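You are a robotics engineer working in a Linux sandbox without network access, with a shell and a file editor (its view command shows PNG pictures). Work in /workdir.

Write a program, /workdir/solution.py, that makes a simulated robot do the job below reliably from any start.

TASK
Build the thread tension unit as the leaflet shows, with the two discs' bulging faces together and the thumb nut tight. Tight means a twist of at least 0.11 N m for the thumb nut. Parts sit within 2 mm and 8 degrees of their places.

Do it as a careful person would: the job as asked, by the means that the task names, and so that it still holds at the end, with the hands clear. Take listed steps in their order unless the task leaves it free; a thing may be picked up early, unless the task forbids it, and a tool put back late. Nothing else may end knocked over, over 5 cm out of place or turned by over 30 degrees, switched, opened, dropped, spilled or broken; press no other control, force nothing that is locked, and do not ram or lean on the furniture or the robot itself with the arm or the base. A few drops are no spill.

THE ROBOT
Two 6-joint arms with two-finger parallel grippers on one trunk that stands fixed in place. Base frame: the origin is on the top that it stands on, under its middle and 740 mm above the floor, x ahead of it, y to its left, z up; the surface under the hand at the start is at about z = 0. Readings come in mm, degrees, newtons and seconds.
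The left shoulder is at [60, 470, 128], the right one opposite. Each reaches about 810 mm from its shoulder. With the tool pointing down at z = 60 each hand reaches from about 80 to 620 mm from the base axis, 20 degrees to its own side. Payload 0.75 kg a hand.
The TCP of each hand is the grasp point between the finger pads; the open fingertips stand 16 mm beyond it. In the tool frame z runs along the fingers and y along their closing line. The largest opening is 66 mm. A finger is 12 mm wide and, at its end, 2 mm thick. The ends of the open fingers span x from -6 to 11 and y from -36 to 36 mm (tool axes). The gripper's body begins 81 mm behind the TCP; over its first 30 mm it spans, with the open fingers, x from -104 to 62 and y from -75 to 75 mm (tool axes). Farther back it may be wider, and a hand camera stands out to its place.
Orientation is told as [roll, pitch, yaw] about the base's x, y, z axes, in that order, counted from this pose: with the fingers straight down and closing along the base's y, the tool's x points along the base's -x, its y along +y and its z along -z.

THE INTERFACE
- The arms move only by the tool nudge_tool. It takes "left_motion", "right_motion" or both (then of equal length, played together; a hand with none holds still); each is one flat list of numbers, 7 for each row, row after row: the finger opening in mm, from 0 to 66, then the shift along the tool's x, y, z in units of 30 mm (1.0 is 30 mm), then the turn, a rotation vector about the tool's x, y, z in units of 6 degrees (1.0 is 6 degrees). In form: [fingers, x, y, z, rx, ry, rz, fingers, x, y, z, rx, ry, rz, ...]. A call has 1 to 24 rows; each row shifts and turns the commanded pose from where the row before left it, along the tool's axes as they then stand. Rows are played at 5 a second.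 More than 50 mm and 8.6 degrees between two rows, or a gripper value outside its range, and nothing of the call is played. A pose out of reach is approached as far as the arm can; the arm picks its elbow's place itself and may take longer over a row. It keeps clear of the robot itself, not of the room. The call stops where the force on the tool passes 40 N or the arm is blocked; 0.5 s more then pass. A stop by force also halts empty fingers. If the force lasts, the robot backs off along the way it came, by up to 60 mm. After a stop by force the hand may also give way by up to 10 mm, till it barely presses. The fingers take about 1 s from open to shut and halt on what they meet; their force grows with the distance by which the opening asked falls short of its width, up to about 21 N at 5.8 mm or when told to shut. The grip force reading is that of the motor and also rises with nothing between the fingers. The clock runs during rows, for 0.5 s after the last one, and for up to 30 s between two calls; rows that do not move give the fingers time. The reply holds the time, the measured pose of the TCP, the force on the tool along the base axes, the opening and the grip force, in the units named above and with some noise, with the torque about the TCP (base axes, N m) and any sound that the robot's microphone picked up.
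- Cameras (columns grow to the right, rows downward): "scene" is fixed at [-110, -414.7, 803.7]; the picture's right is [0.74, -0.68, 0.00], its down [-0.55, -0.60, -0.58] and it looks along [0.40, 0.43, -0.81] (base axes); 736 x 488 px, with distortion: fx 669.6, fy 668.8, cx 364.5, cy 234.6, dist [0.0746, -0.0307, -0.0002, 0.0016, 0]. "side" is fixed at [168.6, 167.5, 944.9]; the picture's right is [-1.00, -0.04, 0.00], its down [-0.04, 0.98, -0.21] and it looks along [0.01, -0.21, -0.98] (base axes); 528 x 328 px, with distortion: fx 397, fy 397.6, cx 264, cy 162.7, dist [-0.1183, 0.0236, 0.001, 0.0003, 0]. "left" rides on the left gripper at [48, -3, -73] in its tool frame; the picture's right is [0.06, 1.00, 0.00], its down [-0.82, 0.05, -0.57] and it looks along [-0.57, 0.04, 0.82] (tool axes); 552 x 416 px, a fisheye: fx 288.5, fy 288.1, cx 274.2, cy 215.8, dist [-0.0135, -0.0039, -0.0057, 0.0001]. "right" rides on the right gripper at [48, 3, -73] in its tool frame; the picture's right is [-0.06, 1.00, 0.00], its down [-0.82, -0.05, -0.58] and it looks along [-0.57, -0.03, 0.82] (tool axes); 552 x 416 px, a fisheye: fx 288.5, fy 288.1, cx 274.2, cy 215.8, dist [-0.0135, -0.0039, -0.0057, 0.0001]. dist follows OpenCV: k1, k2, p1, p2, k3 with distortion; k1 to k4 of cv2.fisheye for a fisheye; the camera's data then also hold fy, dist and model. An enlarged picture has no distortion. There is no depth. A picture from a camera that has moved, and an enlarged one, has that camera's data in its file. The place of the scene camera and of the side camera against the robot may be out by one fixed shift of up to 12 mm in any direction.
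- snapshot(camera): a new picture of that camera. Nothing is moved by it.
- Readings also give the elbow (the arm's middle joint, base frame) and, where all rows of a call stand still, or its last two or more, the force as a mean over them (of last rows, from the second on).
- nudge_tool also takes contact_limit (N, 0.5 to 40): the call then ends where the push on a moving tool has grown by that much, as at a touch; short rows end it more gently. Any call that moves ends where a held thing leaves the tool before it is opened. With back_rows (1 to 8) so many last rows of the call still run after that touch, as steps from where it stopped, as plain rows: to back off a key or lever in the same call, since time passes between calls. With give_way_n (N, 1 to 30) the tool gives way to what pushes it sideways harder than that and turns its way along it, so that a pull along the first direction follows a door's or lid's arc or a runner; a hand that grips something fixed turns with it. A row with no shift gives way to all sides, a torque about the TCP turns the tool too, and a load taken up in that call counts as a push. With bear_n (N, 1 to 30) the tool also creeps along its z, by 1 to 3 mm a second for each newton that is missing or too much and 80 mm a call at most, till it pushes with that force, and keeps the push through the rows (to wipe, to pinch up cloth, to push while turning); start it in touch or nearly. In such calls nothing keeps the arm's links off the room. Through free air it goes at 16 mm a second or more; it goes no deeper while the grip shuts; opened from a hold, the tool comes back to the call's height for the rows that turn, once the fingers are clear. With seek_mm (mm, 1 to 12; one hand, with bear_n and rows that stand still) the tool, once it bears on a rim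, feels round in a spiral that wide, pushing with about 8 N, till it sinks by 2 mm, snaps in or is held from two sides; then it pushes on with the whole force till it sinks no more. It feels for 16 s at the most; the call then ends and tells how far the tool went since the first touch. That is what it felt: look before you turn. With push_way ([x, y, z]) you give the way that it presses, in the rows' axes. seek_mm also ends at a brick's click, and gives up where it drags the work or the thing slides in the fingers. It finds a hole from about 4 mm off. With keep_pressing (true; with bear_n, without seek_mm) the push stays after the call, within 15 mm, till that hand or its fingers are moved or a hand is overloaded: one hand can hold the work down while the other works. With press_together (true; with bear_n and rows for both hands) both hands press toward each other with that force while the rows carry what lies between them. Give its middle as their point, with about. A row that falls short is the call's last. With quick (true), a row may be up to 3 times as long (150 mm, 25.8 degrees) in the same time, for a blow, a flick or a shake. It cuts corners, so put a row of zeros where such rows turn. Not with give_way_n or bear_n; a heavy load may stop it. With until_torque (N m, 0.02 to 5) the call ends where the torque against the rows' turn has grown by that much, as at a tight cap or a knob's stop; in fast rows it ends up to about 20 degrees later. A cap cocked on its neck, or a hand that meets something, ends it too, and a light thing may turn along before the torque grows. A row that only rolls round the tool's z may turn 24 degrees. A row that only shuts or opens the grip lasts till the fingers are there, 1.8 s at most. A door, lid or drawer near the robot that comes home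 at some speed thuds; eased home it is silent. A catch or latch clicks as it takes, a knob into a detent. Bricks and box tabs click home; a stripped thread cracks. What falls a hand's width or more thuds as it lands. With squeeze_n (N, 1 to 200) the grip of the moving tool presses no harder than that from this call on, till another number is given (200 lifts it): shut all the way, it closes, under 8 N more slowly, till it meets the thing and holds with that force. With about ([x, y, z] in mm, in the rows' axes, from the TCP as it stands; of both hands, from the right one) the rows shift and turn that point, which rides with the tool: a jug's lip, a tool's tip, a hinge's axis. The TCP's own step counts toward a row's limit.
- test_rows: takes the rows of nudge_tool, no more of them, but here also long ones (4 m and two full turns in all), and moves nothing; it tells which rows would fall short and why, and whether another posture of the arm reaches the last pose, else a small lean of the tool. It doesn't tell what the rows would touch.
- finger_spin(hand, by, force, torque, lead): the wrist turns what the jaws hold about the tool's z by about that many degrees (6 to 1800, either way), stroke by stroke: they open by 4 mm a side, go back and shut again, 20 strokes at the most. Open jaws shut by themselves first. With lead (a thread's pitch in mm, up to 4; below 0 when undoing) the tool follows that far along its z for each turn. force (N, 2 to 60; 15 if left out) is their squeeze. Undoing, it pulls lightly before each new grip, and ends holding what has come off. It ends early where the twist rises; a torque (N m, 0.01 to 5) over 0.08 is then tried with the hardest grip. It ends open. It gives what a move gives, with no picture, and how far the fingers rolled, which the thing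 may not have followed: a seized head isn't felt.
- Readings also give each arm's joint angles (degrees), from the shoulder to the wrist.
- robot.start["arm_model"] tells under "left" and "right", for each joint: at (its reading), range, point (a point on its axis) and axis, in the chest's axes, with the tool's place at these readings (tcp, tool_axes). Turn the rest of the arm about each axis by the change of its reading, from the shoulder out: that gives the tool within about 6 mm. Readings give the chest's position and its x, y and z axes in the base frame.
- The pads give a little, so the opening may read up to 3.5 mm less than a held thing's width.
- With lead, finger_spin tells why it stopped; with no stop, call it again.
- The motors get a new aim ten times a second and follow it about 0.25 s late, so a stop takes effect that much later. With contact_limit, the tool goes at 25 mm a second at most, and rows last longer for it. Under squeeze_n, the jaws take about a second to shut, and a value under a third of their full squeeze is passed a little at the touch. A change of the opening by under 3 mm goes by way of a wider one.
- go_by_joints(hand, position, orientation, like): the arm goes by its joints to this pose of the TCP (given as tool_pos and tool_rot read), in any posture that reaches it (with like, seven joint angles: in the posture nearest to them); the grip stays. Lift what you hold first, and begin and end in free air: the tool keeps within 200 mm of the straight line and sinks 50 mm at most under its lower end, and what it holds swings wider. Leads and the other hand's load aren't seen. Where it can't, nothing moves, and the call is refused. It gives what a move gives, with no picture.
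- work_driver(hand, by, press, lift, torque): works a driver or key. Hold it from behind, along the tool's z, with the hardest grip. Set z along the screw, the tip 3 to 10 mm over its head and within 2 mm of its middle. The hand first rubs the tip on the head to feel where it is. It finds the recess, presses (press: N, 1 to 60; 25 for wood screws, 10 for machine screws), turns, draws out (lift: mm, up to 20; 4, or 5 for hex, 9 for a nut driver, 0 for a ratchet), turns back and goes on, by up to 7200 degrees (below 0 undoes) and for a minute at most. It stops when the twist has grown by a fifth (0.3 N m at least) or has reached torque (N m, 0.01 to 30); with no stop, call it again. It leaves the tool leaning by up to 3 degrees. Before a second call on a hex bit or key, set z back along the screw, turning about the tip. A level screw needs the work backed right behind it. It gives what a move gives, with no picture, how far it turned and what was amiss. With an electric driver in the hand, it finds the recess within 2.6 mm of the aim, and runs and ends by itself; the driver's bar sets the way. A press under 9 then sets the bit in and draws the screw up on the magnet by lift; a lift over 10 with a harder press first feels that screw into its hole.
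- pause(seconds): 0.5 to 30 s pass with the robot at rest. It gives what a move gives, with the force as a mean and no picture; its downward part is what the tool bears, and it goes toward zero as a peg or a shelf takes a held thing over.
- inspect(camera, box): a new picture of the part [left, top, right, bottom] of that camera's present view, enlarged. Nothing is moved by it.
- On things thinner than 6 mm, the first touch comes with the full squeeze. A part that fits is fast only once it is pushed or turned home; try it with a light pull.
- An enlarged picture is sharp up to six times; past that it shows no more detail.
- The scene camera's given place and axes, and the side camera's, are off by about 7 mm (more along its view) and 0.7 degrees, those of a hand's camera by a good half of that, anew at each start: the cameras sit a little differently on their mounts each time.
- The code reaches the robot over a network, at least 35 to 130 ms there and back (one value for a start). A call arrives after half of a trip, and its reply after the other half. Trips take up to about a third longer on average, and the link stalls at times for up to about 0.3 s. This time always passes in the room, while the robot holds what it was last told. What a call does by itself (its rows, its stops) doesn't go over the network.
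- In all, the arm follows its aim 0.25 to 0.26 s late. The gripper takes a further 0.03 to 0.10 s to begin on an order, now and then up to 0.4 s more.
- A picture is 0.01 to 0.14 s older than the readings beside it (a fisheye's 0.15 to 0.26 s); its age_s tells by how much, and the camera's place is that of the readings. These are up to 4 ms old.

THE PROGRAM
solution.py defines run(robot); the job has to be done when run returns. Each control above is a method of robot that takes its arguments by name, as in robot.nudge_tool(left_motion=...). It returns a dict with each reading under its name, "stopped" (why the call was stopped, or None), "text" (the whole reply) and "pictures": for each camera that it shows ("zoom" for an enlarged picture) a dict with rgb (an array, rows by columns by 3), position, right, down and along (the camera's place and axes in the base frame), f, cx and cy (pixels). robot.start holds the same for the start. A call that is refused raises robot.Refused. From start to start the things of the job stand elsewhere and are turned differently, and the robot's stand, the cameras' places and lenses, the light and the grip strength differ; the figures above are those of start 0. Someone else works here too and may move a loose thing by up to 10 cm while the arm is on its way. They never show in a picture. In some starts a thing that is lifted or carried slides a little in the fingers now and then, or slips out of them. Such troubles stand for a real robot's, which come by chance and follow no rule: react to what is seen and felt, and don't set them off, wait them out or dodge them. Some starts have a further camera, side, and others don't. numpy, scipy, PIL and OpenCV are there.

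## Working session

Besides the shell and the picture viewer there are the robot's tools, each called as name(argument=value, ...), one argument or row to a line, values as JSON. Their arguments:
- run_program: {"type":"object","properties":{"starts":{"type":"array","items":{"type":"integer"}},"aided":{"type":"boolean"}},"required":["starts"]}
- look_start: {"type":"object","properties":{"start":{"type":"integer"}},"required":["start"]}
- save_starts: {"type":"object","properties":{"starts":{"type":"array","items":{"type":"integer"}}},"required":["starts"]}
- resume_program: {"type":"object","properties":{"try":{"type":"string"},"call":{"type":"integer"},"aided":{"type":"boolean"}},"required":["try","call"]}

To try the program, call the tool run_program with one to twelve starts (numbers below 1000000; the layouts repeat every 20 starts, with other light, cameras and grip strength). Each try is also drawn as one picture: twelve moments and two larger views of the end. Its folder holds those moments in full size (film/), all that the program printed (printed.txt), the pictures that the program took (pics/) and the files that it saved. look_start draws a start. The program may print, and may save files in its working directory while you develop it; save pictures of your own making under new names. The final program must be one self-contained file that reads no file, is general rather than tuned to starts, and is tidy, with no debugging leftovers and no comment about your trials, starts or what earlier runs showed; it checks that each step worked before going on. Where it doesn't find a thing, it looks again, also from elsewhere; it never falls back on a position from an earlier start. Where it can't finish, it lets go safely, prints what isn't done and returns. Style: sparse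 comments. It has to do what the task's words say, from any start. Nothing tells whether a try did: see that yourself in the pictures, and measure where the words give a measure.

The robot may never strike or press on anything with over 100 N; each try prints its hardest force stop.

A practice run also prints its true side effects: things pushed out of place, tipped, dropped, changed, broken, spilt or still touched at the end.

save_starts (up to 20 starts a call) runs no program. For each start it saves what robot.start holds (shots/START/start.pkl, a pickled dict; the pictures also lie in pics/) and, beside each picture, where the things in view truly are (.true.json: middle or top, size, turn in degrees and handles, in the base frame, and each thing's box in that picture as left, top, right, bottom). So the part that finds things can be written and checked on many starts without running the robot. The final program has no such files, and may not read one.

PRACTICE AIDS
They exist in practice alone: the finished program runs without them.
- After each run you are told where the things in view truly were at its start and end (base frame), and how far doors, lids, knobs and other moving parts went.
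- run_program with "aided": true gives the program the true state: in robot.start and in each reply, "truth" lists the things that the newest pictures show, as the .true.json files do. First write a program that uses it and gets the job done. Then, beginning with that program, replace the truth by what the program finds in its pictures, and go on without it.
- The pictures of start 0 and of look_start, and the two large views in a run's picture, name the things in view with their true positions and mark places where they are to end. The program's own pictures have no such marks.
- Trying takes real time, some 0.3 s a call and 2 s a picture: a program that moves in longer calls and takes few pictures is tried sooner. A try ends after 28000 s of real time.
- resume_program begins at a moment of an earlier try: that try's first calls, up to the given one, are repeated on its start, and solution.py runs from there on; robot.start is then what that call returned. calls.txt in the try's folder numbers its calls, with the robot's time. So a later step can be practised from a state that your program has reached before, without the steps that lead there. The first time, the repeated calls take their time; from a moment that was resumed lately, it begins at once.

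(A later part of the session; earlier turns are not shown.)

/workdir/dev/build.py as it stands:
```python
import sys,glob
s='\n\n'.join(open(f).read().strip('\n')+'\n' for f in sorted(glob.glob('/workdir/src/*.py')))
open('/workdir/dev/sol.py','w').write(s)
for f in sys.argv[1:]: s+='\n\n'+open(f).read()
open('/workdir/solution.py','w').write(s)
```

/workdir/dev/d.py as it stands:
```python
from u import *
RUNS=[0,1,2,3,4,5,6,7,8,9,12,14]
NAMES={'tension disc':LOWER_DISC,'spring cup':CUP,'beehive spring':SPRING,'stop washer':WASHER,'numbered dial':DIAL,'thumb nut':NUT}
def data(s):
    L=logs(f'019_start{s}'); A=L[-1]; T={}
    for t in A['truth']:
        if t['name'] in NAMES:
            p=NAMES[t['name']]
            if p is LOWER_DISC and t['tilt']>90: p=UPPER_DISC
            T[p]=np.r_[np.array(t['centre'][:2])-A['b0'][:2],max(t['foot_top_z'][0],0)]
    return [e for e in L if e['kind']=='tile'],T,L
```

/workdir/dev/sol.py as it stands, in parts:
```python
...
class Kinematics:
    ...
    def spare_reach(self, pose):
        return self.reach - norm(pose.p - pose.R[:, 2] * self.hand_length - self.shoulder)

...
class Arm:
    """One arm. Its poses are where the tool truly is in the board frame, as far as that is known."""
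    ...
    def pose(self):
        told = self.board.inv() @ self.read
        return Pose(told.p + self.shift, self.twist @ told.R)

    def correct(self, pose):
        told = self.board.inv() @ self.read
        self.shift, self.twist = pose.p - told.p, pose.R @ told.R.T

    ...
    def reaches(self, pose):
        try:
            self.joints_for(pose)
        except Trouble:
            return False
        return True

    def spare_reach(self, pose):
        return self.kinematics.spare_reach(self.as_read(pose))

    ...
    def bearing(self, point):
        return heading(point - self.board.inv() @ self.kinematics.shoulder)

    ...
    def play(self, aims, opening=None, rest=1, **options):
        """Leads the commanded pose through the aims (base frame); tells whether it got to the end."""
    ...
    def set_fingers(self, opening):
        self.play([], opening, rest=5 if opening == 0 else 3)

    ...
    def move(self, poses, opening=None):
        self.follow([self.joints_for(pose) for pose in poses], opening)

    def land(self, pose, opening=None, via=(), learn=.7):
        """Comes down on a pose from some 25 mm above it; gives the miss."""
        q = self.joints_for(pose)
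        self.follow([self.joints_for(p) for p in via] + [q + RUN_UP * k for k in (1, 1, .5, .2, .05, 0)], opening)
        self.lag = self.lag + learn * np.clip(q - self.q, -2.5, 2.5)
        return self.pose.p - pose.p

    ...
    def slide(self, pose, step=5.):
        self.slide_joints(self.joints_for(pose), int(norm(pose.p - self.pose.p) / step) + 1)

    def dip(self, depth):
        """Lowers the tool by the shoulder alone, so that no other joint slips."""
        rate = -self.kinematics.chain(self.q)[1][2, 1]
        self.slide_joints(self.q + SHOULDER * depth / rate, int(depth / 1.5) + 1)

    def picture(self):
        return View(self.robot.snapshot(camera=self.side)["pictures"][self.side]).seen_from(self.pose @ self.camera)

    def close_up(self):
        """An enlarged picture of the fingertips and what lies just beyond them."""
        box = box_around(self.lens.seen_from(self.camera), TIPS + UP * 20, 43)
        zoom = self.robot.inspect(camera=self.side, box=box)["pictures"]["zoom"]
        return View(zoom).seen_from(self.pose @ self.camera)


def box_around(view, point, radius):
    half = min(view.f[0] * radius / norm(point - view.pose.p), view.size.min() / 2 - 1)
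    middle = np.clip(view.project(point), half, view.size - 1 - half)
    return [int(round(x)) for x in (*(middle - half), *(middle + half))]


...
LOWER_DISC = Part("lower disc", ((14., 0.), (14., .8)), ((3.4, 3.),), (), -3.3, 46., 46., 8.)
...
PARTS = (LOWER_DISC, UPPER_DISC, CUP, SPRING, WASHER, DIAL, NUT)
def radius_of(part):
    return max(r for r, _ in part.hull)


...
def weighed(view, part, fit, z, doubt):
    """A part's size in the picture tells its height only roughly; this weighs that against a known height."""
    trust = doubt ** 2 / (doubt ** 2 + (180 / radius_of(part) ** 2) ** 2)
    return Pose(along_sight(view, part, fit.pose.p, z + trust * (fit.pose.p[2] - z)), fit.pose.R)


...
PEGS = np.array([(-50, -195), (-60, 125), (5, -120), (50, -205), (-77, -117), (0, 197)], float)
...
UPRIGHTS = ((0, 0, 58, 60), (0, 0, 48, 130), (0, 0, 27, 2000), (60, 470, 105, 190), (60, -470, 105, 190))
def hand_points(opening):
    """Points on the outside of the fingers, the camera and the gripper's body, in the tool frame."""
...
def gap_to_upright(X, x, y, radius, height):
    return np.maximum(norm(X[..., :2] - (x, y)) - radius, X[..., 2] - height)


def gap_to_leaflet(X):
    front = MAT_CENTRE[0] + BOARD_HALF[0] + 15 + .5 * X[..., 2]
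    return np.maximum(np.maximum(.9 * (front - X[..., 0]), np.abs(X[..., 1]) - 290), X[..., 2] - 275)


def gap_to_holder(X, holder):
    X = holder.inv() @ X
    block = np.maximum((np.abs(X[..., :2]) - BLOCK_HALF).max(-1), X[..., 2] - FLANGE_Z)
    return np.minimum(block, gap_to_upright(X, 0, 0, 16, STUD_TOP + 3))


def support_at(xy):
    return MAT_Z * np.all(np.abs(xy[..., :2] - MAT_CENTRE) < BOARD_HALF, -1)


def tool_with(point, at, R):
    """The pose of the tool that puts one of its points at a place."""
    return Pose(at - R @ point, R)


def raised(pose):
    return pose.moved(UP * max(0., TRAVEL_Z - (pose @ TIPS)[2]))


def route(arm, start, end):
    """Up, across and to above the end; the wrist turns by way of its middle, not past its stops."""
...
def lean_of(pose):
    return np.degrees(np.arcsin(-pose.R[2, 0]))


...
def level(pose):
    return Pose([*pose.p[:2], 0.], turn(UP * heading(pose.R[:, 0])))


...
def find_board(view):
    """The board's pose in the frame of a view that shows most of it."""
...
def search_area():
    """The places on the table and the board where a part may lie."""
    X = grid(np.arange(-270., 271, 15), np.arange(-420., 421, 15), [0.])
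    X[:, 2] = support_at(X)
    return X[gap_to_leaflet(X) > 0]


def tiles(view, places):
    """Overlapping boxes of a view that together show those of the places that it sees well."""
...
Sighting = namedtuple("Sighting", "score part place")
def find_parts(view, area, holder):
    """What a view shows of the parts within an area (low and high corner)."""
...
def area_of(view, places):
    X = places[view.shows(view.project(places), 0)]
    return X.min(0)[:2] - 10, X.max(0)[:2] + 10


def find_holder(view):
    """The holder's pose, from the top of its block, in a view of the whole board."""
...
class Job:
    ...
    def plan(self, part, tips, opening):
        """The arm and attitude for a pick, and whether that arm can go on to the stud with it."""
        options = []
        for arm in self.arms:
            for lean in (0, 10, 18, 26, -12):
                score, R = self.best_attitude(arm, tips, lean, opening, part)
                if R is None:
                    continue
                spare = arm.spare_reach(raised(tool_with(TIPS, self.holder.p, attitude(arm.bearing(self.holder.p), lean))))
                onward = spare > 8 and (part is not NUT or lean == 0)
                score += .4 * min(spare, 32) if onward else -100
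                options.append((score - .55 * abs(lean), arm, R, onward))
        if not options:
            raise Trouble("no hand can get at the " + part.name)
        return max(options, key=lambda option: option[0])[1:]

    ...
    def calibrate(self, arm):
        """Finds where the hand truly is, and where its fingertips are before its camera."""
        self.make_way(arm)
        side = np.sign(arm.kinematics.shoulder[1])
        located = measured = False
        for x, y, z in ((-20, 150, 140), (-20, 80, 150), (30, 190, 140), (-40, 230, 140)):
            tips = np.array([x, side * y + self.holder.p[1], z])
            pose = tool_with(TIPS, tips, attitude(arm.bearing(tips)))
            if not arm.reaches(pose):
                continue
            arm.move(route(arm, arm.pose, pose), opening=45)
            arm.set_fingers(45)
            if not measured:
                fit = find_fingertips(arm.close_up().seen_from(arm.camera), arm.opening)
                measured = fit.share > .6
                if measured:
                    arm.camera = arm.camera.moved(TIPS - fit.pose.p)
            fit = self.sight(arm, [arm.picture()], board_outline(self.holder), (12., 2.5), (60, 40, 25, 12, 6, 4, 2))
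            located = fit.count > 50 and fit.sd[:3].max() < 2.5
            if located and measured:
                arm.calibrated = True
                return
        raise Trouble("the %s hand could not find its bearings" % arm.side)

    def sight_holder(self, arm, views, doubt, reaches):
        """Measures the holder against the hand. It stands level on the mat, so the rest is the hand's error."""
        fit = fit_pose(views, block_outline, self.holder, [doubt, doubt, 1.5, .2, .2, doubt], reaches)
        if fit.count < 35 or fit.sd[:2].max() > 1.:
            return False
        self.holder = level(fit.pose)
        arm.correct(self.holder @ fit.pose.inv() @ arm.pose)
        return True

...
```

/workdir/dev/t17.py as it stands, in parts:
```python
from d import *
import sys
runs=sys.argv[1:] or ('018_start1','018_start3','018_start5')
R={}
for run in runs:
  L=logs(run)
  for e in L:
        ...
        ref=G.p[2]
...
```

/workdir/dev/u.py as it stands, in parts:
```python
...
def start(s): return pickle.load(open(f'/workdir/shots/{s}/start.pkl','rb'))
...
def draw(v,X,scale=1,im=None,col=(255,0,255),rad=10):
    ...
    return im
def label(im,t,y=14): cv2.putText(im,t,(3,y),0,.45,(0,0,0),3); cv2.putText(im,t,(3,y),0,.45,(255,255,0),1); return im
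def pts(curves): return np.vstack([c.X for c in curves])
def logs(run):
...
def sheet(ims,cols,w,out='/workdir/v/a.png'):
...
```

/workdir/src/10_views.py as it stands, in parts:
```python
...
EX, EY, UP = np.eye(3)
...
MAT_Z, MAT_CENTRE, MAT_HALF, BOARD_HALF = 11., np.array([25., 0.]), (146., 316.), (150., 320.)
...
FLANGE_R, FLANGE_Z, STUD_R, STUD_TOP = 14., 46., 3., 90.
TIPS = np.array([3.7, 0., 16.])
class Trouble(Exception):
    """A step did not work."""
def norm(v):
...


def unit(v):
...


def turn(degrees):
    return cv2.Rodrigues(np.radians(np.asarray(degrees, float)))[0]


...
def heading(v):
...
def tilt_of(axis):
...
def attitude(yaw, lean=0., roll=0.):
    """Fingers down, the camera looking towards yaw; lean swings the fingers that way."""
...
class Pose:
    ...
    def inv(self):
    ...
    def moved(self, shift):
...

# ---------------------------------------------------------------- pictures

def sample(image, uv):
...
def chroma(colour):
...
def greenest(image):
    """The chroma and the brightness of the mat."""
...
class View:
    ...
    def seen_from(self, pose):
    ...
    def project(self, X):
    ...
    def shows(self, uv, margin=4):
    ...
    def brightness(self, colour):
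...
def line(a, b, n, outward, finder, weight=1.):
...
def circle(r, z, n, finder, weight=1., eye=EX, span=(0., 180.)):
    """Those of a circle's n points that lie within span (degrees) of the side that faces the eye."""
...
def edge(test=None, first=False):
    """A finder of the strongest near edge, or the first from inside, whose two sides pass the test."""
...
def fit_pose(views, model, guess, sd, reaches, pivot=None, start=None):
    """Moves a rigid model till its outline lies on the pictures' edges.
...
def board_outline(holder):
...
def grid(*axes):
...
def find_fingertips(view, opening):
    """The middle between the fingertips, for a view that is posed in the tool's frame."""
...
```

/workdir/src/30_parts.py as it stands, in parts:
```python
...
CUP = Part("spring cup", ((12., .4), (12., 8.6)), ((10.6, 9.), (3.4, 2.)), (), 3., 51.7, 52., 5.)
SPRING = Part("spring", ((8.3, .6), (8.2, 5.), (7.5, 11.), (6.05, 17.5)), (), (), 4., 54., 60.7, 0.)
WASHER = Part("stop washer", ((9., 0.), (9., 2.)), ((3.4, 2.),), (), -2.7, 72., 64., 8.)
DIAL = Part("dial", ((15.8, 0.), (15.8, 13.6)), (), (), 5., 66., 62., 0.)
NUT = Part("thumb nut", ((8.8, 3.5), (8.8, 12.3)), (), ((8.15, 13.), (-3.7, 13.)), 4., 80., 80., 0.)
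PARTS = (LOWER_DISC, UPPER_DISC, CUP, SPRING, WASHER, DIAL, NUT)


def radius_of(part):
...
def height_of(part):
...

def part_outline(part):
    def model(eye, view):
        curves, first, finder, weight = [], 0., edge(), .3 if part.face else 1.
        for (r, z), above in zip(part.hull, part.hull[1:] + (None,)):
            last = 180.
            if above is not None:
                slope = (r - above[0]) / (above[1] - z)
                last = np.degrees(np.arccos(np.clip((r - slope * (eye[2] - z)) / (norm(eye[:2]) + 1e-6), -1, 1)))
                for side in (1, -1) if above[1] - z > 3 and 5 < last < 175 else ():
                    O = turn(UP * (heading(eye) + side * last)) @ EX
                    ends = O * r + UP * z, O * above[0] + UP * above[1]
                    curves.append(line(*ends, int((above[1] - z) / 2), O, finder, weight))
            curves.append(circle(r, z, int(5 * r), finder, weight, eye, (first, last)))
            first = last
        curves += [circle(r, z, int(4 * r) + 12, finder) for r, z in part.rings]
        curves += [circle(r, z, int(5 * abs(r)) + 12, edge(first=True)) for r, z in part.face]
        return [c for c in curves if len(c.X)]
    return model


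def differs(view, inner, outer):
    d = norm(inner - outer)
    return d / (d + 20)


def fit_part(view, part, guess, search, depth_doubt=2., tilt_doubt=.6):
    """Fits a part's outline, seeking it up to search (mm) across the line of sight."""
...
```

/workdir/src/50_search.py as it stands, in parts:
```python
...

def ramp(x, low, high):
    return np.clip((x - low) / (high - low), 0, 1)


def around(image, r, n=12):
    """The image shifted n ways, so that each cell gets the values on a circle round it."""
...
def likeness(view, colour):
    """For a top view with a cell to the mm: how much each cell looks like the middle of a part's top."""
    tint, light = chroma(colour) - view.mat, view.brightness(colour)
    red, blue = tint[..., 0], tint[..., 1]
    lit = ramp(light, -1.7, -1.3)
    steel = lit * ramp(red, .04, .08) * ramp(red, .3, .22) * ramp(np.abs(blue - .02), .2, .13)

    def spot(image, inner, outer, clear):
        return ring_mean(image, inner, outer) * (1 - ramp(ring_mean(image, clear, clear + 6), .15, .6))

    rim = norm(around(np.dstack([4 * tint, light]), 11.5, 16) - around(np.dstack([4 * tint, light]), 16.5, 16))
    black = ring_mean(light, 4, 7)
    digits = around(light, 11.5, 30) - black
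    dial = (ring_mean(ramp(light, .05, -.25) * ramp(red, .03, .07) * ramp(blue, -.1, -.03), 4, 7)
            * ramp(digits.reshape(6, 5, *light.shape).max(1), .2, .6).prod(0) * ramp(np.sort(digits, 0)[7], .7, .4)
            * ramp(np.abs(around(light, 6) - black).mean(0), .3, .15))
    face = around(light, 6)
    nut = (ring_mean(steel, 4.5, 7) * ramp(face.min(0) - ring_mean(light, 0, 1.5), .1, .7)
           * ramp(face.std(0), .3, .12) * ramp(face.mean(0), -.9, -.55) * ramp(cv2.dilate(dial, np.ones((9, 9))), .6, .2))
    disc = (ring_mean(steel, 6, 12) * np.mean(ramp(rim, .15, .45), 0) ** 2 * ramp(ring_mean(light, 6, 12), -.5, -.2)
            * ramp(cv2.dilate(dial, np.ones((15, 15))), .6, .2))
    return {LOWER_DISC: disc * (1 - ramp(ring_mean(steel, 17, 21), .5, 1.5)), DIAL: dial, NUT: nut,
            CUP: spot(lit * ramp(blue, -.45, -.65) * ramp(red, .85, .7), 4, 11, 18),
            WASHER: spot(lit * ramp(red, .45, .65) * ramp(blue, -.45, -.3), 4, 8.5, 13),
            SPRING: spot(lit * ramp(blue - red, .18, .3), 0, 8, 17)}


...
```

View /workdir/v/a.png

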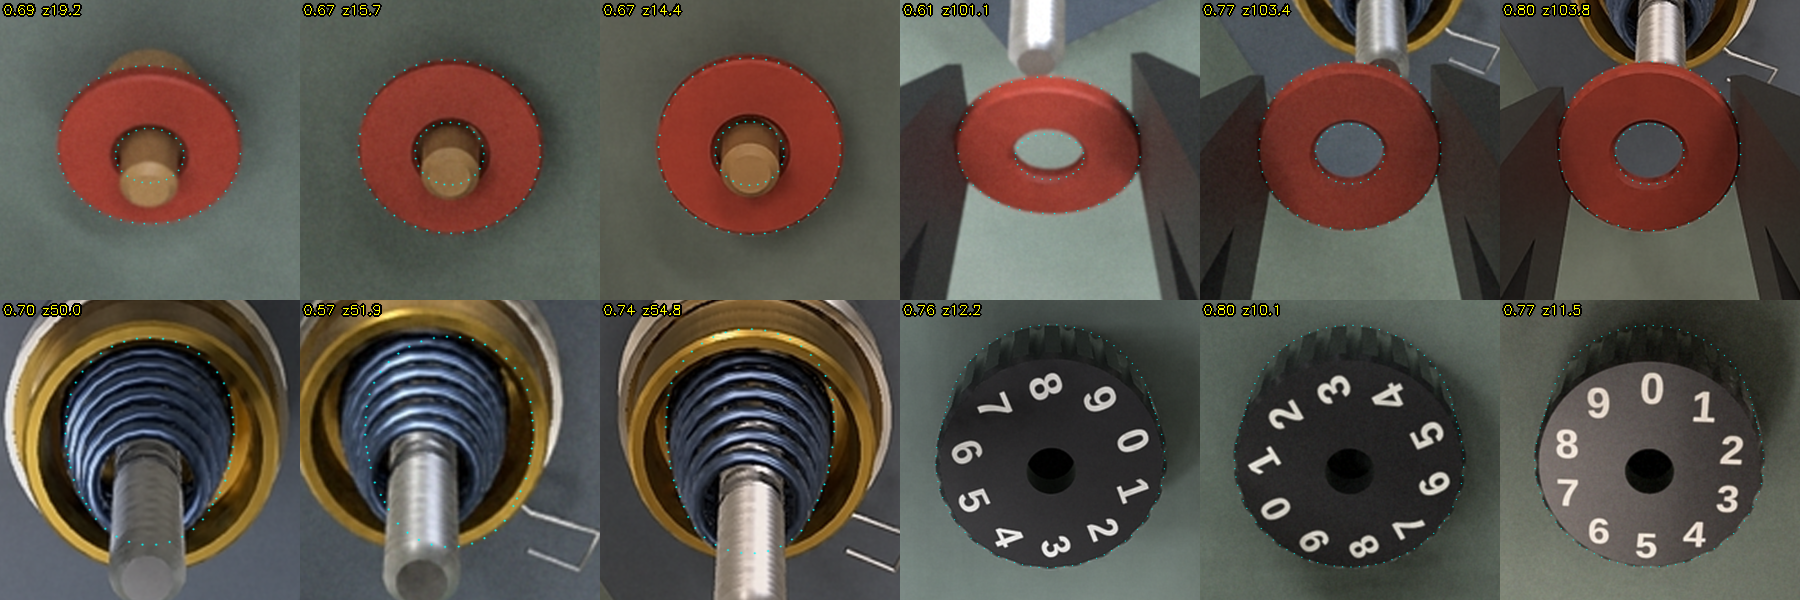

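```bash
cd /workdir && python3 - <<'E'
s=open('src/30_parts.py').read()
s=s.replace('((9., 0.), (9., 2.)), ((3.4, 2.),)','((8.85, 0.), (8.85, 2.)), ((3.7, 2.),)').replace("((8.3, .6), (8.2, 5.), (7.5, 11.), (6.05, 17.5))","((8.2, .6), (8.1, 5.), (7.4, 11.), (5.95, 17.5))")
a=s.index("def part_outline"); b=s.index("def differs")
s=s[:a]+'''def middle_of(part, place):
    return place @ (UP * height_of(part) / 2)


def part_outline(part):
    def model(eye, view):
        finder, weight, hull = edge(), .3 if part.face else 1., np.array(part.hull)
        # Each band of the hull faces the eye up to some angle to either side; the outline runs between the bands.
        curves, limits = [], [180. * (eye[2] < hull[0, 1])]
        for (r, z), (next_r, next_z) in zip(hull, hull[1:]):
            cosine = (r - (r - next_r) / (next_z - z) * (eye[2] - z)) / (norm(eye[:2]) + 1e-6)
            limits.append(np.degrees(np.arccos(np.clip(cosine, -1, 1))))
            for side in (1, -1) if next_z - z > 3 and 5 < limits[-1] < 175 else ():
                O = turn(UP * (heading(eye) + side * limits[-1])) @ EX
                curves.append(line(O * r + UP * z, O * next_r + UP * next_z, int((next_z - z) / 2), O, finder, weight))
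        limits.append(180. * (eye[2] > hull[-1, 1]))
        for k, (r, z) in enumerate(hull):
            arc = circle(r, z, int(5 * r), finder, weight, eye, sorted(limits[k:k + 2]))
            curves.append(arc._replace(O=arc.O + UP * np.sign(z - hull[:, 1].mean()) * (k in (0, len(hull) - 1))))
        if eye[2] > height_of(part):
            curves += [circle(r, z, int(4 * r) + 12, finder) for r, z in part.rings]
            curves += [circle(r, z, int(5 * abs(r)) + 12, edge(first=True)) for r, z in part.face]
        return [c for c in curves if len(c.X)]
    return model


'''+s[b:]
s+='''

def blueness(view, colour):
    tint = chroma(colour) - view.mat
    return ramp(tint[..., 1] - tint[..., 0], .18, .3) * ramp(view.brightness(colour), -1.7, -1.3)


def spring_attitude(sights):
    """Whether the spring stands or which way it lies, from its blue patch in some (view, middle) pairs."""
    attitudes = [np.eye(3)] + [turn(UP * yaw) @ turn(EY * SPRING_LYING) for yaw in range(0, 360, 10)]
    body = np.vstack([circle(r, z, 24, None).X for r, z in SPRING.hull]) - UP * 9
    misfit = np.zeros(len(attitudes))
    for view, middle in sights:
        ray = unit(middle - view.pose.p)
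        axes = np.array([unit(np.cross(ray, EX + EY)), unit(np.cross(ray, np.cross(ray, EX + EY)))])
        cells = grid(*2 * [np.arange(-22., 22, .4)])
        colour = sample(cv2.GaussianBlur(view.image, (0, 0), 1), view.project(middle + cells @ axes).reshape(110, 110, 2))
        blue = cv2.morphologyEx((blueness(view, colour) > .5).astype(np.uint8), cv2.MORPH_OPEN, np.ones((2, 2)))
        _, labels = cv2.connectedComponents(cv2.morphologyEx(blue, cv2.MORPH_CLOSE, np.ones((7, 7))))
        labels = labels.ravel()
        if not labels.any():
            continue
        patch = cells[labels == np.bincount(labels[labels > 0]).argmax()]
        ways = circle(1, 0, 36, None).X[:, :2]
        for k, R in enumerate(attitudes):
            # How much farther the patch reaches than the body, each way; a shift and a common margin are let pass.
            extra = (patch @ ways.T).max(0) - (body @ R.T @ axes.T @ ways.T).max(0)
            misfit[k] += np.std(extra - ways @ (extra @ ways) / 18) ** 2
    return attitudes[misfit.argmin()], misfit
'''
s=s.replace("NUT, NUT)","NUT, NUT)").replace("WASHER, DIAL, NUT)\n","WASHER, DIAL, NUT)\nSPRING_LYING = 103.\n")
open('src/30_parts.py','w').write(s)
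s=open('src/50_search.py').read()
r='''def ramp(x, low, high):
    return np.clip((x - low) / (high - low), 0, 1)


'''
s=s.replace(r,'').replace("spot(lit * ramp(blue - red, .18, .3), 0, 8, 17)","spot(blueness(view, colour), 0, 8, 17)")
open('src/50_search.py','w').write(s)
s=open('src/10_views.py').read().replace("def turn(degrees)",r+"def turn(degrees)")
open('src/10_views.py','w').write(s)
E
python3 dev/build.py; cat > dev/t15.py <<'E'
from d import *
def show(v,c):
    R,m=spring_attitude([(v,c)]); return '%s%.2f/%.2f@%d'%('UP ' if m.argmin()==0 else 'LY ',m[0],m[1:].min(),m[1:].argmin()*10)
for s in RUNS:
    E,T,L=data(s); c=T[SPRING]+UP*9; o=[]
    for e in L[:-1]:
        if 'cam' not in e: continue
        v=e['v']
        if e['kind']=='whole': W=greenest(v.image); continue
        v.mat,v.level=W
        if v.shows(v.project(c),40) and unit(c-v.pose.p)[2]<-.6: o.append(e['cam'][0]+show(v,c))
    print(s,*o[:7])
for run in ('018_start1','018_start3','018_start5'):
    for e in logs(run):
        if e['kind']=='near' and e['step']=='pick' and e['part']=='spring': v=e['v']; v.mat,v.level=greenest(v.image); print(show(v,e['fits'][0]['pose'][0]+UP*9))
E
cd dev; python3 t15.py; python3 t17.py | cut -c1-130 | grep -E "pick|seated"
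```

```text
0 sUP 0.06/0.07@70 sLY 0.07/0.07@70 sUP 0.08/0.08@70 lUP 0.00/0.00@0 lUP 0.00/0.00@0 lLY 0.05/0.04@210 lUP 0.07/0.07@210
1 sUP 0.03/0.19@50 sUP 0.02/0.17@50 sUP 0.02/0.14@50 sUP 0.03/0.14@50 lUP 0.07/0.20@310 lUP 0.09/0.27@310 rUP 0.28/0.32@60
2 sUP 0.04/0.13@30 sUP 0.03/0.15@30 lLY 0.36/0.21@290 lUP 0.15/0.21@290 rUP 0.08/0.17@50 rUP 0.10/0.19@50 rUP 0.04/0.18@50
3 sUP 0.09/0.10@40 sUP 0.03/0.04@40 sUP 0.05/0.05@40 lLY 0.13/0.07@230 lLY 0.18/0.13@230 lUP 0.03/0.07@230 rUP 0.16/0.20@120
4 sUP 0.03/0.23@320 sUP 0.03/0.22@320 sUP 0.03/0.20@320 lUP 0.00/0.00@0 lUP 0.01/0.05@240 lUP 0.01/0.05@240 rUP 0.05/0.05@110
5 lLY 0.08/0.03@300 lLY 0.15/0.07@300 lLY 0.11/0.08@300 rUP 0.13/0.14@60 rUP 0.18/0.23@60 rUP 0.12/0.16@60
6 sUP 0.05/0.22@60 sUP 0.07/0.24@60 sUP 0.07/0.27@50 sUP 0.08/0.26@50 sUP 0.08/0.26@50 lLY 0.14/0.12@350 lLY 0.20/0.19@350
7 sLY 1.56/0.67@180 lLY 1.48/0.52@180 lLY 1.62/0.38@190 lLY 1.55/0.39@180
8 sUP 0.06/0.22@40 sUP 0.07/0.26@40 lLY 0.60/0.15@320 lLY 0.24/0.17@310 lLY 0.72/0.21@320 lLY 0.41/0.15@320 lLY 0.34/0.24@320
9 lUP 0.03/0.08@260 lLY 0.07/0.06@260 lUP 0.03/0.09@260 lUP 0.03/0.13@200 lUP 0.02/0.14@200
12 sUP 0.08/0.08@70 sUP 0.08/0.08@70 sUP 0.07/0.08@70 lUP 0.00/0.00@0 lUP 0.00/0.00@0 lUP 0.06/0.10@200 lUP 0.06/0.10@200
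14 sUP 0.04/0.16@310 sUP 0.06/0.18@310 lUP 0.00/0.00@0 lUP 0.00/0.00@0 lUP 0.03/0.04@240 lLY 0.04/0.04@240 rLY 0.17/0.07@120
UP 0.02/0.25@350
UP 0.03/0.23@80
UP 0.02/0.07@80
('lower disc', 'pick') -3.0(0.87/0.46) -0.9(0.94/0.54) -0.1(0.95/0.42)
('lower disc', 'is_seated') 0.8(0.77) 0.5(0.93) 0.7(0.92)
('upper disc', 'pick') 2.2(0.91/0.82) -0.9(0.86/0.76) 0.0(0.96/0.78)
('upper disc', 'is_seated') 0.2(0.83) 0.3(0.85) 0.5(0.92)
('spring cup', 'pick') 0.4(0.90) -0.7(0.90) 0.2(0.93)
('spring cup', 'is_seated') 0.8(0.88) 1.2(0.84) 0.8(0.88)
('spring', 'pick') -1.2(0.79) -0.6(0.76) -1.8(0.86)
('spring', 'is_seated') -2.5(0.68) -2.5(0.59) 0.6(0.76)
('stop washer', 'pick') 1.6(0.89) -1.6(0.79) -1.5(0.83)
('stop washer', 'is_seated') 2.2(0.77) 1.8(0.83) 2.0(0.86)
('dial', 'pick') 1.2(0.76) -0.9(0.80) 0.5(0.77)
('dial', 'is_seated') 0.1(0.71) 0.2(0.76) 0.8(0.74)
('thumb nut', 'pick') 4.0(0.73) 0.4(0.70) -1.1(0.73) -0.7(0.66)
```

```bash
cd /workdir && sed -i 's/((8.85, 0.), (8.85, 2.))/((8.92, 0.), (8.92, 2.))/' src/30_parts.py && python3 dev/build.py; cat > dev/t15.py <<'E'
from d import *
E,T,L=data(7); c=T[SPRING]+UP*8; ims=[]
for e in L[:-1]:
    if 'cam' not in e: continue
    v=e['v']
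    if e['kind']=='whole': W=greenest(v.image); continue
    v.mat,v.level=W
    if v.shows(v.project(c),40) and unit(c-v.pose.p)[2]<-.6:
        R,m=spring_attitude([(v,c)]); g=fit_part(v,SPRING,Pose(c-R[:,2]*9,R),6,.5,4.); P=g.pose
        u=v.project(c); r=20*v.f[0]/((c-v.pose.p)@v.pose.R[:,2]); S=6
        im=draw(v,P@pts(part_outline(SPRING)(P.inv()@v.pose.p,v)),scale=S,rad=22,col=(255,255,0))
        ims.append(label(cv2.resize(cv2.getRectSubPix(im,(int(2*r*S),int(2*r*S)),tuple((u+.5)*S)),(400,400),interpolation=cv2.INTER_AREA),'%.2f %.0f %.0f'%(g.share,heading(P.R[:,2]),tilt_of(P.R[:,2]))))
        if len(ims)==1: ims.append(((cv2.resize(cv2.getRectSubPix(np.dstack([blueness(v,v.image)]*3).astype(np.float32),(int(2*r),int(2*r)),tuple(u)),(400,400)))*255).astype(np.uint8))
sheet(ims[:4],4,400)
E
cd dev; python3 t15.py
```

```text
(no output)
```

View /workdir/v/a.png

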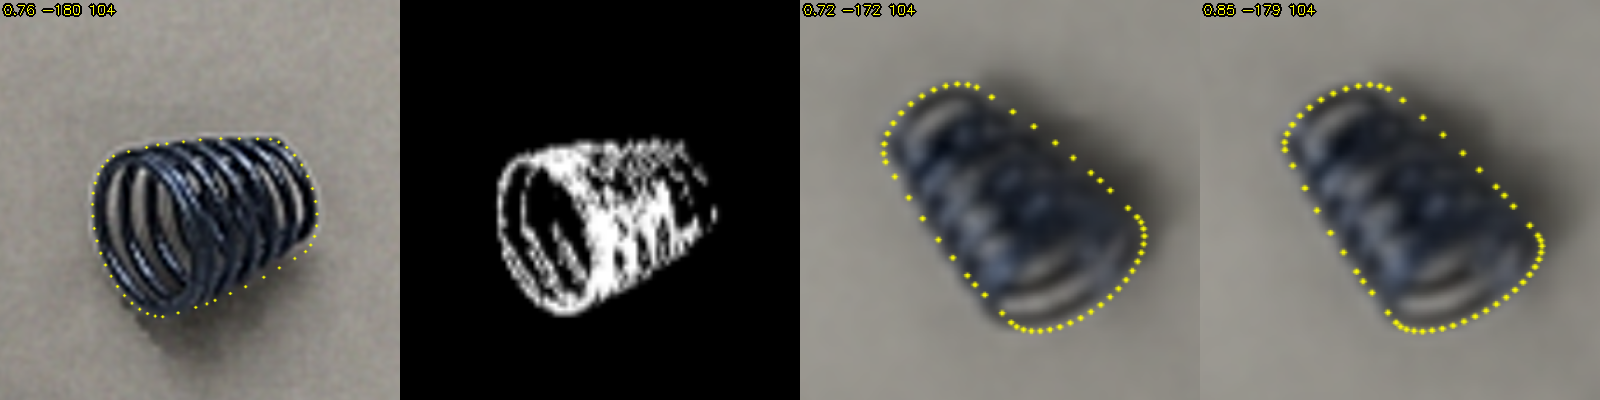

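```bash
cd /workdir && cp src/60_job.py dev/old_job.txt && cat > src/60_job.py <<'E'
# ---------------------------------------------------------------- the workplace

class Workplace:
    """Knows where things are, and leads the hands among them."""

    def __init__(self, robot):
        self.robot = robot
        self.arms = [Arm(robot, side) for side in ("left", "right")]
        self.board, self.holder = None, Pose()
        self.loose, self.places, self.sightings, self.refuted = list(PARTS), {}, {}, []

    def park(self, arm):
        if not arm.parked:
            shoulder = arm.kinematics.shoulder
            home = arm.board.inv() @ Pose([shoulder[0] + 270, shoulder[1], 250.], attitude(0))
            arm.move(route(arm, arm.pose, home))
            arm.parked = True

    def call_in(self, arm):
        for other in self.arms:
            if other is not arm:
                self.park(other)
        if not arm.calibrated:
            self.calibrate(arm)

    def clearance(self, pose, opening, without=None):
        X = pose @ hand_points(opening)
        base = self.board @ X
        gaps = [gap_to_upright(base, *upright) for upright in UPRIGHTS]
        gaps += [gap_to_leaflet(X), gap_to_holder(X, self.holder) + 4, (X[:, 2] - support_at(X))[-BODY_POINTS:]]
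        gaps += [gap_to_upright(X, *place.p[:2], radius_of(part), place.p[2] + height_of(part) + 5) + 6
                 for part, place in self.places.items() if part is not without]
        return min(gap.min() for gap in gaps)

    def rate(self, arm, pose, opening, part=None):
        """A score for the room and the reach that a hand has at a pose and on its way down to it."""
        spare = min(arm.spare_reach(raised(pose)), arm.spare_reach(pose))
        if spare < 8:
            return -np.inf
        room = min(self.clearance(p, opening, part) for p in (pose, pose.moved(UP * 25), raised(pose)))
        if room < 2 or not (arm.reaches(pose) and arm.reaches(raised(pose))):
            return -np.inf
        return 3 * min(room, 10) + min(room, 22) + .3 * min(spare, 30)

    def best_attitude(self, arm, tips, lean, opening, part=None):
        best = -np.inf, None
        for roll in sorted(range(-150, 151, 15), key=abs):
            if best[0] < BEST_RATE - abs(roll) / 25:
                R = attitude(arm.bearing(tips) + roll, lean)
                score = self.rate(arm, tool_with(TIPS, tips, R), opening, part) - abs(roll) / 25
                best = max(best, (score, R), key=first)
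        return best

    def plan(self, part, tips):
        """The arm and attitude for a pick, and whether that arm can go on to the stud with it."""
        options = []
        for arm in self.arms:
            for lean in (0, 10, 18, 26, -12):
                score, R = self.best_attitude(arm, tips, lean, opening_for(part), part)
                if R is not None:
                    at_stud = tool_with(TIPS, self.holder.p, attitude(arm.bearing(self.holder.p), lean))
                    spare = arm.spare_reach(raised(at_stud))
                    onward = spare > 8 and (part is not NUT or lean == 0)
                    score += .4 * min(spare, 32) if onward else -100
                    options.append((score - .55 * abs(lean), arm, R, onward))
        if not options:
            raise Trouble("no hand can get at the " + part.name)
        return max(options, key=first)[1:]

    def sight(self, arm, doubt=(2., .5), reaches=(12, 6, 4, 2)):
        """Corrects the hand's pose by what its camera shows of the board."""
        fit = fit_pose([arm.picture()], board_outline(self.holder), Pose(), np.repeat(doubt, 3), reaches, arm.pose.p)
        if fit.count >= 25:
            arm.correct(fit.pose.inv() @ arm.pose)
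        return fit

    def sight_holder(self, arm, views, doubt, reaches):
        """Measures the holder against the hand. It stands level on the mat, so the rest is the hand's error."""
        fit = fit_pose(views, block_outline, self.holder, [doubt, doubt, 1.5, .2, .2, doubt], reaches)
        if fit.count < 35 or fit.sd[:2].max() > 1.:
            return False
        self.holder = level(fit.pose)
        arm.correct(self.holder @ fit.pose.inv() @ arm.pose)
        return True

    def calibrate(self, arm):
        """Finds where the hand truly is, and where its fingertips are before its camera."""
        side, measured = np.sign(arm.kinematics.shoulder[1]), False
        for x, y, z in ((-20, 150, 140), (-20, 80, 150), (30, 190, 140), (-40, 230, 140), (0, 120, 170)):
            tips = np.array([x, side * y, z], float)
            pose = tool_with(TIPS, tips, attitude(arm.bearing(tips)))
            if not arm.reaches(pose):
                continue
            arm.move(route(arm, arm.pose, pose), opening=45)
            arm.set_fingers(45)
            if not measured:
                fit = find_fingertips(arm.close_up().seen_from(arm.camera), arm.opening)
                measured = fit.share > .55
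                if measured:
                    arm.camera = arm.camera.moved(TIPS - fit.pose.p)
            fit = self.sight(arm, (15., 2.5), (60, 40, 25, 12, 6, 4, 2))
            if measured and fit.count > 80 and fit.sd[:3].max() < 2.5:
                arm.calibrated = True
                return
        raise Trouble("the %s hand could not find its bearings" % arm.side)

    def lookouts(self):
        """Cameras with their views of the work: the fixed ones first, then the hands' from many places."""
        for arm in self.arms:
            self.park(arm)
        for camera in ("scene", "side"):
            if camera in self.robot.start["pictures"]:
                view = View(self.robot.snapshot(camera=camera)["pictures"][camera])
                fit = find_board(view)
                if fit.count < 100 or fit.sd[:2].max() > 8:
                    continue
                if self.board is None or norm((fit.pose.p - self.board.p)[:2]) > 40:
                    self.board = level(fit.pose)
                    for arm in self.arms:
                        arm.board, arm.calibrated = self.board, False
                yield camera, view.seen_from(fit.pose.inv() @ view.pose)
        if self.board is None:
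            return
        for tips in LOOKOUTS:
            options = [(*self.best_attitude(arm, tips, lean, 66), arm) for arm in self.arms for lean in (0, 15)]
            _, R, arm = max(options, key=first)
            if R is not None:
                self.call_in(arm)
                arm.move(route(arm, arm.pose, tool_with(TIPS, tips, R)))
                arm.play([], rest=2)
                self.sight(arm, (3., 1.), (20, 12, 6, 4, 2))
                yield arm.side, arm.picture()

    def enlarged(self, camera, view, box):
        return View(self.robot.inspect(camera=camera, box=box)["pictures"]["zoom"], view).seen_from(view.pose)

    def locate_holder(self, camera, view):
        guess = find_holder(view)
        if guess is None:
            return False
        near = self.enlarged(camera, view, box_around(view, guess.p + UP * 25, 90))
        fit = fit_pose([near], block_outline, guess, [8, 8, .5, .1, .1, 8], (30, 20, 12, 6, 4, 2))
        if fit.share > .35:
            self.holder = level(fit.pose)
        return fit.share > .35

    def survey(self, wanted=None):
        """Looks till the holder and the wanted part are found."""
        found, holder_found = [], False
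        for camera, view in self.lookouts():
            holder_found = holder_found or self.locate_holder(camera, view)
            if wanted is not None:
                area = search_area()
                area = area[norm(area - view.pose.p) < (330 if view.lens == "fisheye" else np.inf)]
                for box in tiles(view, area):
                    tile = self.enlarged(camera, view, box)
                    found += find_parts(tile, area_of(tile, area), self.holder)
                self.sightings = allot(self.loose, found, self.refuted)
                self.places = {part: Pose(sighting.place) for part, sighting in self.sightings.items()}
            if holder_found and (wanted is None or wanted in self.places):
                return
        self.refuted = []
        raise Trouble("the %s is not to be seen" % (wanted.name if holder_found else "holder"))
E
cat > src/70_build.py <<'E'
# ---------------------------------------------------------------- the job

TIGHT = .11
SWING = 125
# The points of the tool that are set on a part's middle: the pads' middle, and near the wrist's axis for spinning.
PADS, AXLE = TIPS - EX * .7, np.array([.6, 0, TIPS[2]])


class Job(Workplace):
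    def __init__(self, robot):
        super().__init__(robot)
        self.carrier = self.held = None

    # ------------------------------------------------------------ taking and putting down

    def hover(self, arm, part, R):
        """Holds the open hand over a part and gives a close-up of it."""
        self.call_in(arm)
        place = self.places[part]
        above = tool_with(PADS, middle_of(part, place) + UP * (height_of(part) / 2 + 12), R)
        arm.land(above, opening_for(part), via=route(arm, arm.pose, above), learn=1.)
        self.sight(arm)
        return arm.close_up()

    def recognise(self, view, part):
        """Makes sure of a part in a close-up and measures its place."""
        expected = self.places[part].p
        found = [s for s in find_parts(view, (expected[:2] - 22, expected[:2] + 22), self.holder)
                 if s.part is kind_of(part) and norm((s.place - expected)[:2]) < 25]
        if found:
            guess = Pose(max(found, key=first).place)
            if part is SPRING:
                earlier = self.sightings[part]
                R = spring_attitude([(view, guess.p + UP * 9), (earlier.view, earlier.place + UP * 9)])
                guess = Pose(guess.p + UP * 9 - R[:, 2] * 9, R)
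            fit = fit_part(view, part, guess, 6, 3., 5. if lies(guess) else .6)
            if fit.share > .4 and (kind_of(part) is not LOWER_DISC or disc_side(view, guess) is part):
                self.places[part] = at_rest(view, part, fit)
                return
        self.refuted.append((part, self.sightings[part].place))
        raise Trouble("the %s is not where it was seen" % part.name)

    def grasp(self, arm, part, tips, R):
        pads, floor = AXLE if part is NUT else PADS, support_at(tips)
        for attempt in range(8):
            on_floor = tips[2] < floor + 1
            miss = arm.land(tool_with(pads, np.r_[tips[:2], floor - 1] if on_floor else tips, R), learn=.7 * (not on_floor))
            if on_floor or np.all(np.abs(miss @ R) < np.array([.7 if part is NUT else 1.2, 1.5, .8]) + .1 * attempt):
                break
        self.carrier, self.held = arm, arm.pose.inv() @ self.places.pop(part)
        arm.set_fingers(0)
        self.check_grip(part)
        arm.slide(arm.pose.moved(UP * 20))
        self.check_grip(part)

    def grips(self, part):
        return abs(self.carrier.opening + 1.5 - 2 * radius_of(part)) < 3.2

    def check_grip(self, part):
        if not self.grips(part):
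            raise Trouble("the %s is not in the fingers" % part.name)

    def pick(self, part):
        """Takes a part up so that it can go on to the stud, if need be by way of another place."""
        for _ in range(3):
            arm, R, onward = self.plan(part, self.places[part].p + UP * part.grip)
            self.recognise(self.hover(arm, part, R), part)
            if lies(self.places[part]):
                self.stand_up(part)
                continue
            self.grasp(arm, part, self.places[part].p + UP * (part.grip + .6), R)
            if onward:
                return
            self.set_down(part, lean_of(arm.pose))
        raise Trouble("the %s could not be taken up" % part.name)

    def stand_up(self, part):
        """Grips a lying part with the hand leaning one way and sets it down leaning the other."""
        place, options = self.places[part], []
        tips, yaw = middle_of(part, place) - place.R[:, 2] * 3, heading(place.R[:, 2])
        for arm in self.arms:
            for way, leans in ((0, (-35, 47)), (180, (47, -35)), (0, (-27, 47)), (180, (39, -35))):
                R = attitude(yaw + way, leans[0])
                score = self.rate(arm, tool_with(PADS, tips, R), opening_for(part), part)
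                options.append((score + abs(leans[0] - leans[1]), arm, R, leans[1]))
        score, arm, R, last_lean = max(options, key=first)
        if score == -np.inf:
            raise Trouble("no hand can get at the lying " + part.name)
        view = self.hover(arm, part, R)
        fit = fit_part(view, part, place, 9, 2., 3.)
        if fit.share < .4:
            raise Trouble("the %s is not where it was seen" % part.name)
        place = self.places[part] = fit.pose
        self.grasp(arm, part, middle_of(part, place) - place.R[:, 2] * 2 + R[:, 2] * 2.5, R)
        self.set_down(part, last_lean)

    def set_down(self, part, lean):
        """Puts the held part on a free place of the mat from which a hand can take it on to the stud."""
        arm, opening, options = self.carrier, opening_for(part), []
        for x, y in grid(np.arange(-80., 121, 40), np.arange(-240., 241, 40)):
            spot = np.array([x, y, MAT_Z])
            room = min(gap_to_holder(spot, self.holder), *norm(spot[:2] - PEGS), *(norm(spot - p.p) for p in self.places.values()))
            if room > 45:
                score, R = self.best_attitude(arm, spot + UP * 5, lean, opening)
                options.append((score - norm(spot - arm.pose.p) / 100, spot, R))
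        for _, spot, R in sorted(options, key=first, reverse=True):
            if R is not None and self.plan(part, spot + UP * part.grip)[2]:
                break
        else:
            raise Trouble("there is no free place for the " + part.name)
        # A part that is held aslant touches first with its rim.
        spot = spot + UP * radius_of(part) * np.sin(np.radians(tilt_of(R @ self.held.R[:, 2])))
        above = tool_with(self.held.p, spot + UP * 14, R)
        arm.land(above, via=route(arm, arm.pose, above), learn=1.)
        self.sight(arm)
        self.check_grip(part)
        arm.slide(tool_with(self.held.p, spot - UP * 1.5, R), step=2.)
        self.places[part] = Pose([*(arm.pose @ self.held.p)[:2], MAT_Z])
        self.let_go(opening, 40)
        self.sightings[part] = Sighting(1., part, self.places[part].p, arm.close_up())

    def let_go(self, opening, rise):
        arm, self.carrier = self.carrier, None
        arm.set_fingers(opening)
        arm.slide(arm.pose.moved(UP * rise), step=12.)

    # ------------------------------------------------------------ on to the stud

    def see_held(self, view, part, search):
        self.check_grip(part)
        arm = self.carrier
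        guess = arm.pose @ self.held
        fit, doubt = fit_part(view, part, guess, search, 1.5), 2.
        if fit.share < .55:
            pivot = guess @ (UP * part.grip)
            for tip in (-30, -20, -10, 0, 10, 20, 30):
                R = turn(arm.pose.R[:, 1] * tip)
                other = fit_part(view, part, Pose(pivot + R @ (guess.p - pivot), R @ guess.R), 7, 3., 3.)
                if other.share > fit.share + .08:
                    fit, doubt = other, 5.
        if fit.share < .3:
            raise Trouble("the %s is not seen in the fingers" % part.name)
        self.held = arm.pose.inv() @ weighed(view, part, fit, guess.p[2], doubt)

    def off_stud(self):
        return self.carrier.pose @ self.held.p - self.holder.p - UP * STUD_TOP

    def over_stud(self, height, roll):
        """The pose of the tool that holds the part upright over the stud's tip."""
        arm, axis = self.carrier, self.held.R[:, 2]
        lean = np.degrees(np.arctan2(axis[0], -axis[2]))
        R = attitude(arm.bearing(self.holder.p) + roll, -lean)
        return tool_with(self.held.p, self.holder.p + UP * (STUD_TOP + height), R)

    def align(self, part, roll):
        arm = self.carrier
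        high = self.over_stud(14, roll)
        arm.land(high, via=route(arm, arm.pose, high), learn=1.)
        self.sight(arm)
        wide, near = arm.lens.seen_from(arm.pose @ arm.camera), arm.close_up()
        self.see_held(near, part, 4)
        if not self.sight_holder(arm, [wide, near], 5., (30, 20, 12, 6, 4, 2)):
            raise Trouble("the holder is not where it was seen")
        for attempt in range(30):
            miss, allowed = arm.land(self.over_stud(2.8, roll), learn=.7 if attempt < 3 else .35), .55 + .03 * attempt
            if norm(miss[:2]) < allowed + .2:
                near = arm.close_up()
                self.see_held(near, part, 1.5)
                if self.sight_holder(arm, [near], 1., (8, 5, 3, 2)) and norm(self.off_stud()[:2]) < allowed:
                    return
        raise Trouble("the %s could not be lined up with the stud" % part.name)

    def thread(self, part):
        arm, depth = self.carrier, 14 if part is DIAL else 6
        self.align(part, 0)
        R = arm.pose.R
        arm.dip(self.off_stud()[2] + depth)
        self.see_held(arm.close_up(), part, 3)
        if self.off_stud()[2] > 3.5 - depth or norm(self.off_stud()[:2]) > 3:
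            raise Trouble("the %s did not go over the stud" % part.name)
        tips_above = (arm.pose @ TIPS - arm.pose @ self.held.p)[2] - 5 * np.sin(np.radians(abs(lean_of(arm.pose))))
        low = max(part.seat + .8, part.ledge + 1.5 - tips_above)
        arm.slide(tool_with(self.held.p, self.holder.p + UP * low, R))
        self.let_go(2 * radius_of(part) + 12, max(15., STUD_TOP + 12 - (arm.pose @ TIPS)[2]))
        if not self.is_seated(arm, part):
            raise Trouble("the %s is not seated on the stud" % part.name)

    def is_seated(self, arm, part):
        view = arm.close_up()
        self.sight_holder(arm, [view], 2., (12, 6, 4, 2))
        seat = self.holder.moved(UP * part.seat)
        view = view.seen_from(seat.inv() @ arm.pose @ arm.camera)
        if part is SPRING:
            def blue(*heights):
                X = np.vstack([circle(6, z, 36, None, 1., view.pose.p, (30, 70)).X for z in heights])
                return blueness(view, sample(view.image, view.project(X)[None])).mean()
            return blue(*np.arange(11, 16, .5)) > .3 and blue(*np.arange(28, 33, .5)) < .3
        fit = fit_part(view, part, Pose(), 2.5, 1.)
        return fit.share > .45 and norm(fit.pose.p[:2]) < 2.5 and abs(fit.pose.p[2]) < 3

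    # ------------------------------------------------------------ the thumb nut

    def see_nut(self, arm, nut):
        view = arm.close_up()
        fit = fit_part(view, NUT, Pose(nut), 6, 1.)
        if fit.share < .35 or not NUT.seat - 4 < fit.pose.p[2] < STUD_TOP + 2:
            raise Trouble("the thumb nut is not on the stud")
        nut = weighed(view, NUT, fit, nut[2], 2.5).p
        self.holder.p[:2] = nut[:2]
        return nut

    def regrip(self, arm, nut, pads):
        """Sets the open fingers round the nut, unless they are there already."""
        R, tips = attitude(heading(-arm.pose.R[:, 0])), nut + UP * 5.5
        for attempt in range(10):
            miss = arm.pose @ pads - tips
            if norm(miss[:2]) < .7 + .06 * attempt and abs(miss[2]) < 1.3:
                return
            arm.land(tool_with(pads, tips, R), 40, learn=.5)

    def spin(self, arm, wait):
        """A long stroke about the wrist's axis; tells whether the nut turned freely."""
        arm.aim = arm.aim.moved(-UP * .5)
        free = arm.roll(arm.wrist + SWING, 0, wait, until_torque=.08)
        arm.roll(arm.wrist - SWING, 32, 2)
        return free

    def wrench(self, arm):
        """A short stroke with the nut in the middle of the pads; gives the twist beyond the wrist's friction."""
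        arm.roll(4, 32, 0)
        friction = arm.mean_twist()
        arm.set_fingers(0)
        centre, twists = PADS * (1, 1, 0), []
        for _ in range(3):
            arm.play([arm.aim @ Pose(centre - turn(UP * a) @ centre, turn(UP * a)) for a in (4, 8, 12)], rest=0)
            twists.append(arm.mean_twist() - friction)
        arm.roll(-40, 32, 2)
        return max(twists)

    def screw_on(self):
        arm = self.carrier
        self.align(NUT, SWING)
        arm.dip(self.off_stud()[2] + 5)
        nut, self.carrier = np.r_[self.holder.p[:2], STUD_TOP - 4], None
        firm, twists, low_strokes = not self.spin(arm, 0), [], 0
        for _ in range(40):
            nut = self.see_nut(arm, nut)
            low_strokes += nut[2] < NUT.seat + .6
            if (firm and nut[2] < NUT.seat + 2) or low_strokes > 3:
                self.regrip(arm, nut, PADS)
                twists.append(self.wrench(arm))
                firm, low_strokes = twists[-1] > .05, 0
                if sum(twist > TIGHT + .015 for twist in twists) > 1 or sum(twist > .05 for twist in twists) > 7:
                    break
            else:
                self.regrip(arm, nut, AXLE)
                firm = not self.spin(arm, 4)
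                nut = nut - UP * .7 * (not firm)
        arm.slide(arm.pose.moved(UP * 30), step=12.)
        return max(twists, default=0.)

    # ------------------------------------------------------------ all of it

    def mount(self, part):
        if self.carrier is None:
            if part not in self.places:
                self.survey(part)
            self.pick(part)
        if part is not NUT:
            return self.thread(part)
        twist = self.screw_on()
        print("The thumb nut took a twist of %.2f N m%s." % (twist, "" if twist >= TIGHT else ", which is not tight"))

    def recover(self, part):
        """Draws the hands back, keeping a part that is still held, and forgets what may have moved."""
        if self.carrier is not None and not self.grips(part):
            self.carrier = None
        for arm in self.arms:
            if not arm.parked:
                if arm is not self.carrier:
                    arm.set_fingers(max(arm.opening, opening_for(part)))
                arm.slide(raised(arm.pose), step=12.)
        if self.carrier is None:
            self.places.pop(part, None)
        else:
            self.survey()

    def build(self):
        while self.loose:
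            part, failures = self.loose[0], 0
            while True:
                try:
                    if failures:
                        self.recover(part)
                    self.mount(part)
                    break
                except Trouble as trouble:
                    failures += 1
                    if failures > 5:
                        raise
                    print("Once more, as %s." % trouble)
            self.loose.remove(part)

    def leave(self):
        if self.carrier is not None and self.grips(self.loose[0]):
            self.set_down(self.loose[0], lean_of(self.carrier.pose))
        for arm in self.arms:
            if not arm.parked:
                arm.set_fingers(max(arm.opening, 40))
                self.park(arm)


def run(robot):
    job = Job(robot)
    for step in (job.build, job.leave):
        try:
            step()
        except Trouble as trouble:
            print("Stopped, as %s." % trouble)
    if job.loose:
        print("Not done: " + ", ".join(part.name for part in job.loose))
E
```

```text
(no output)
```

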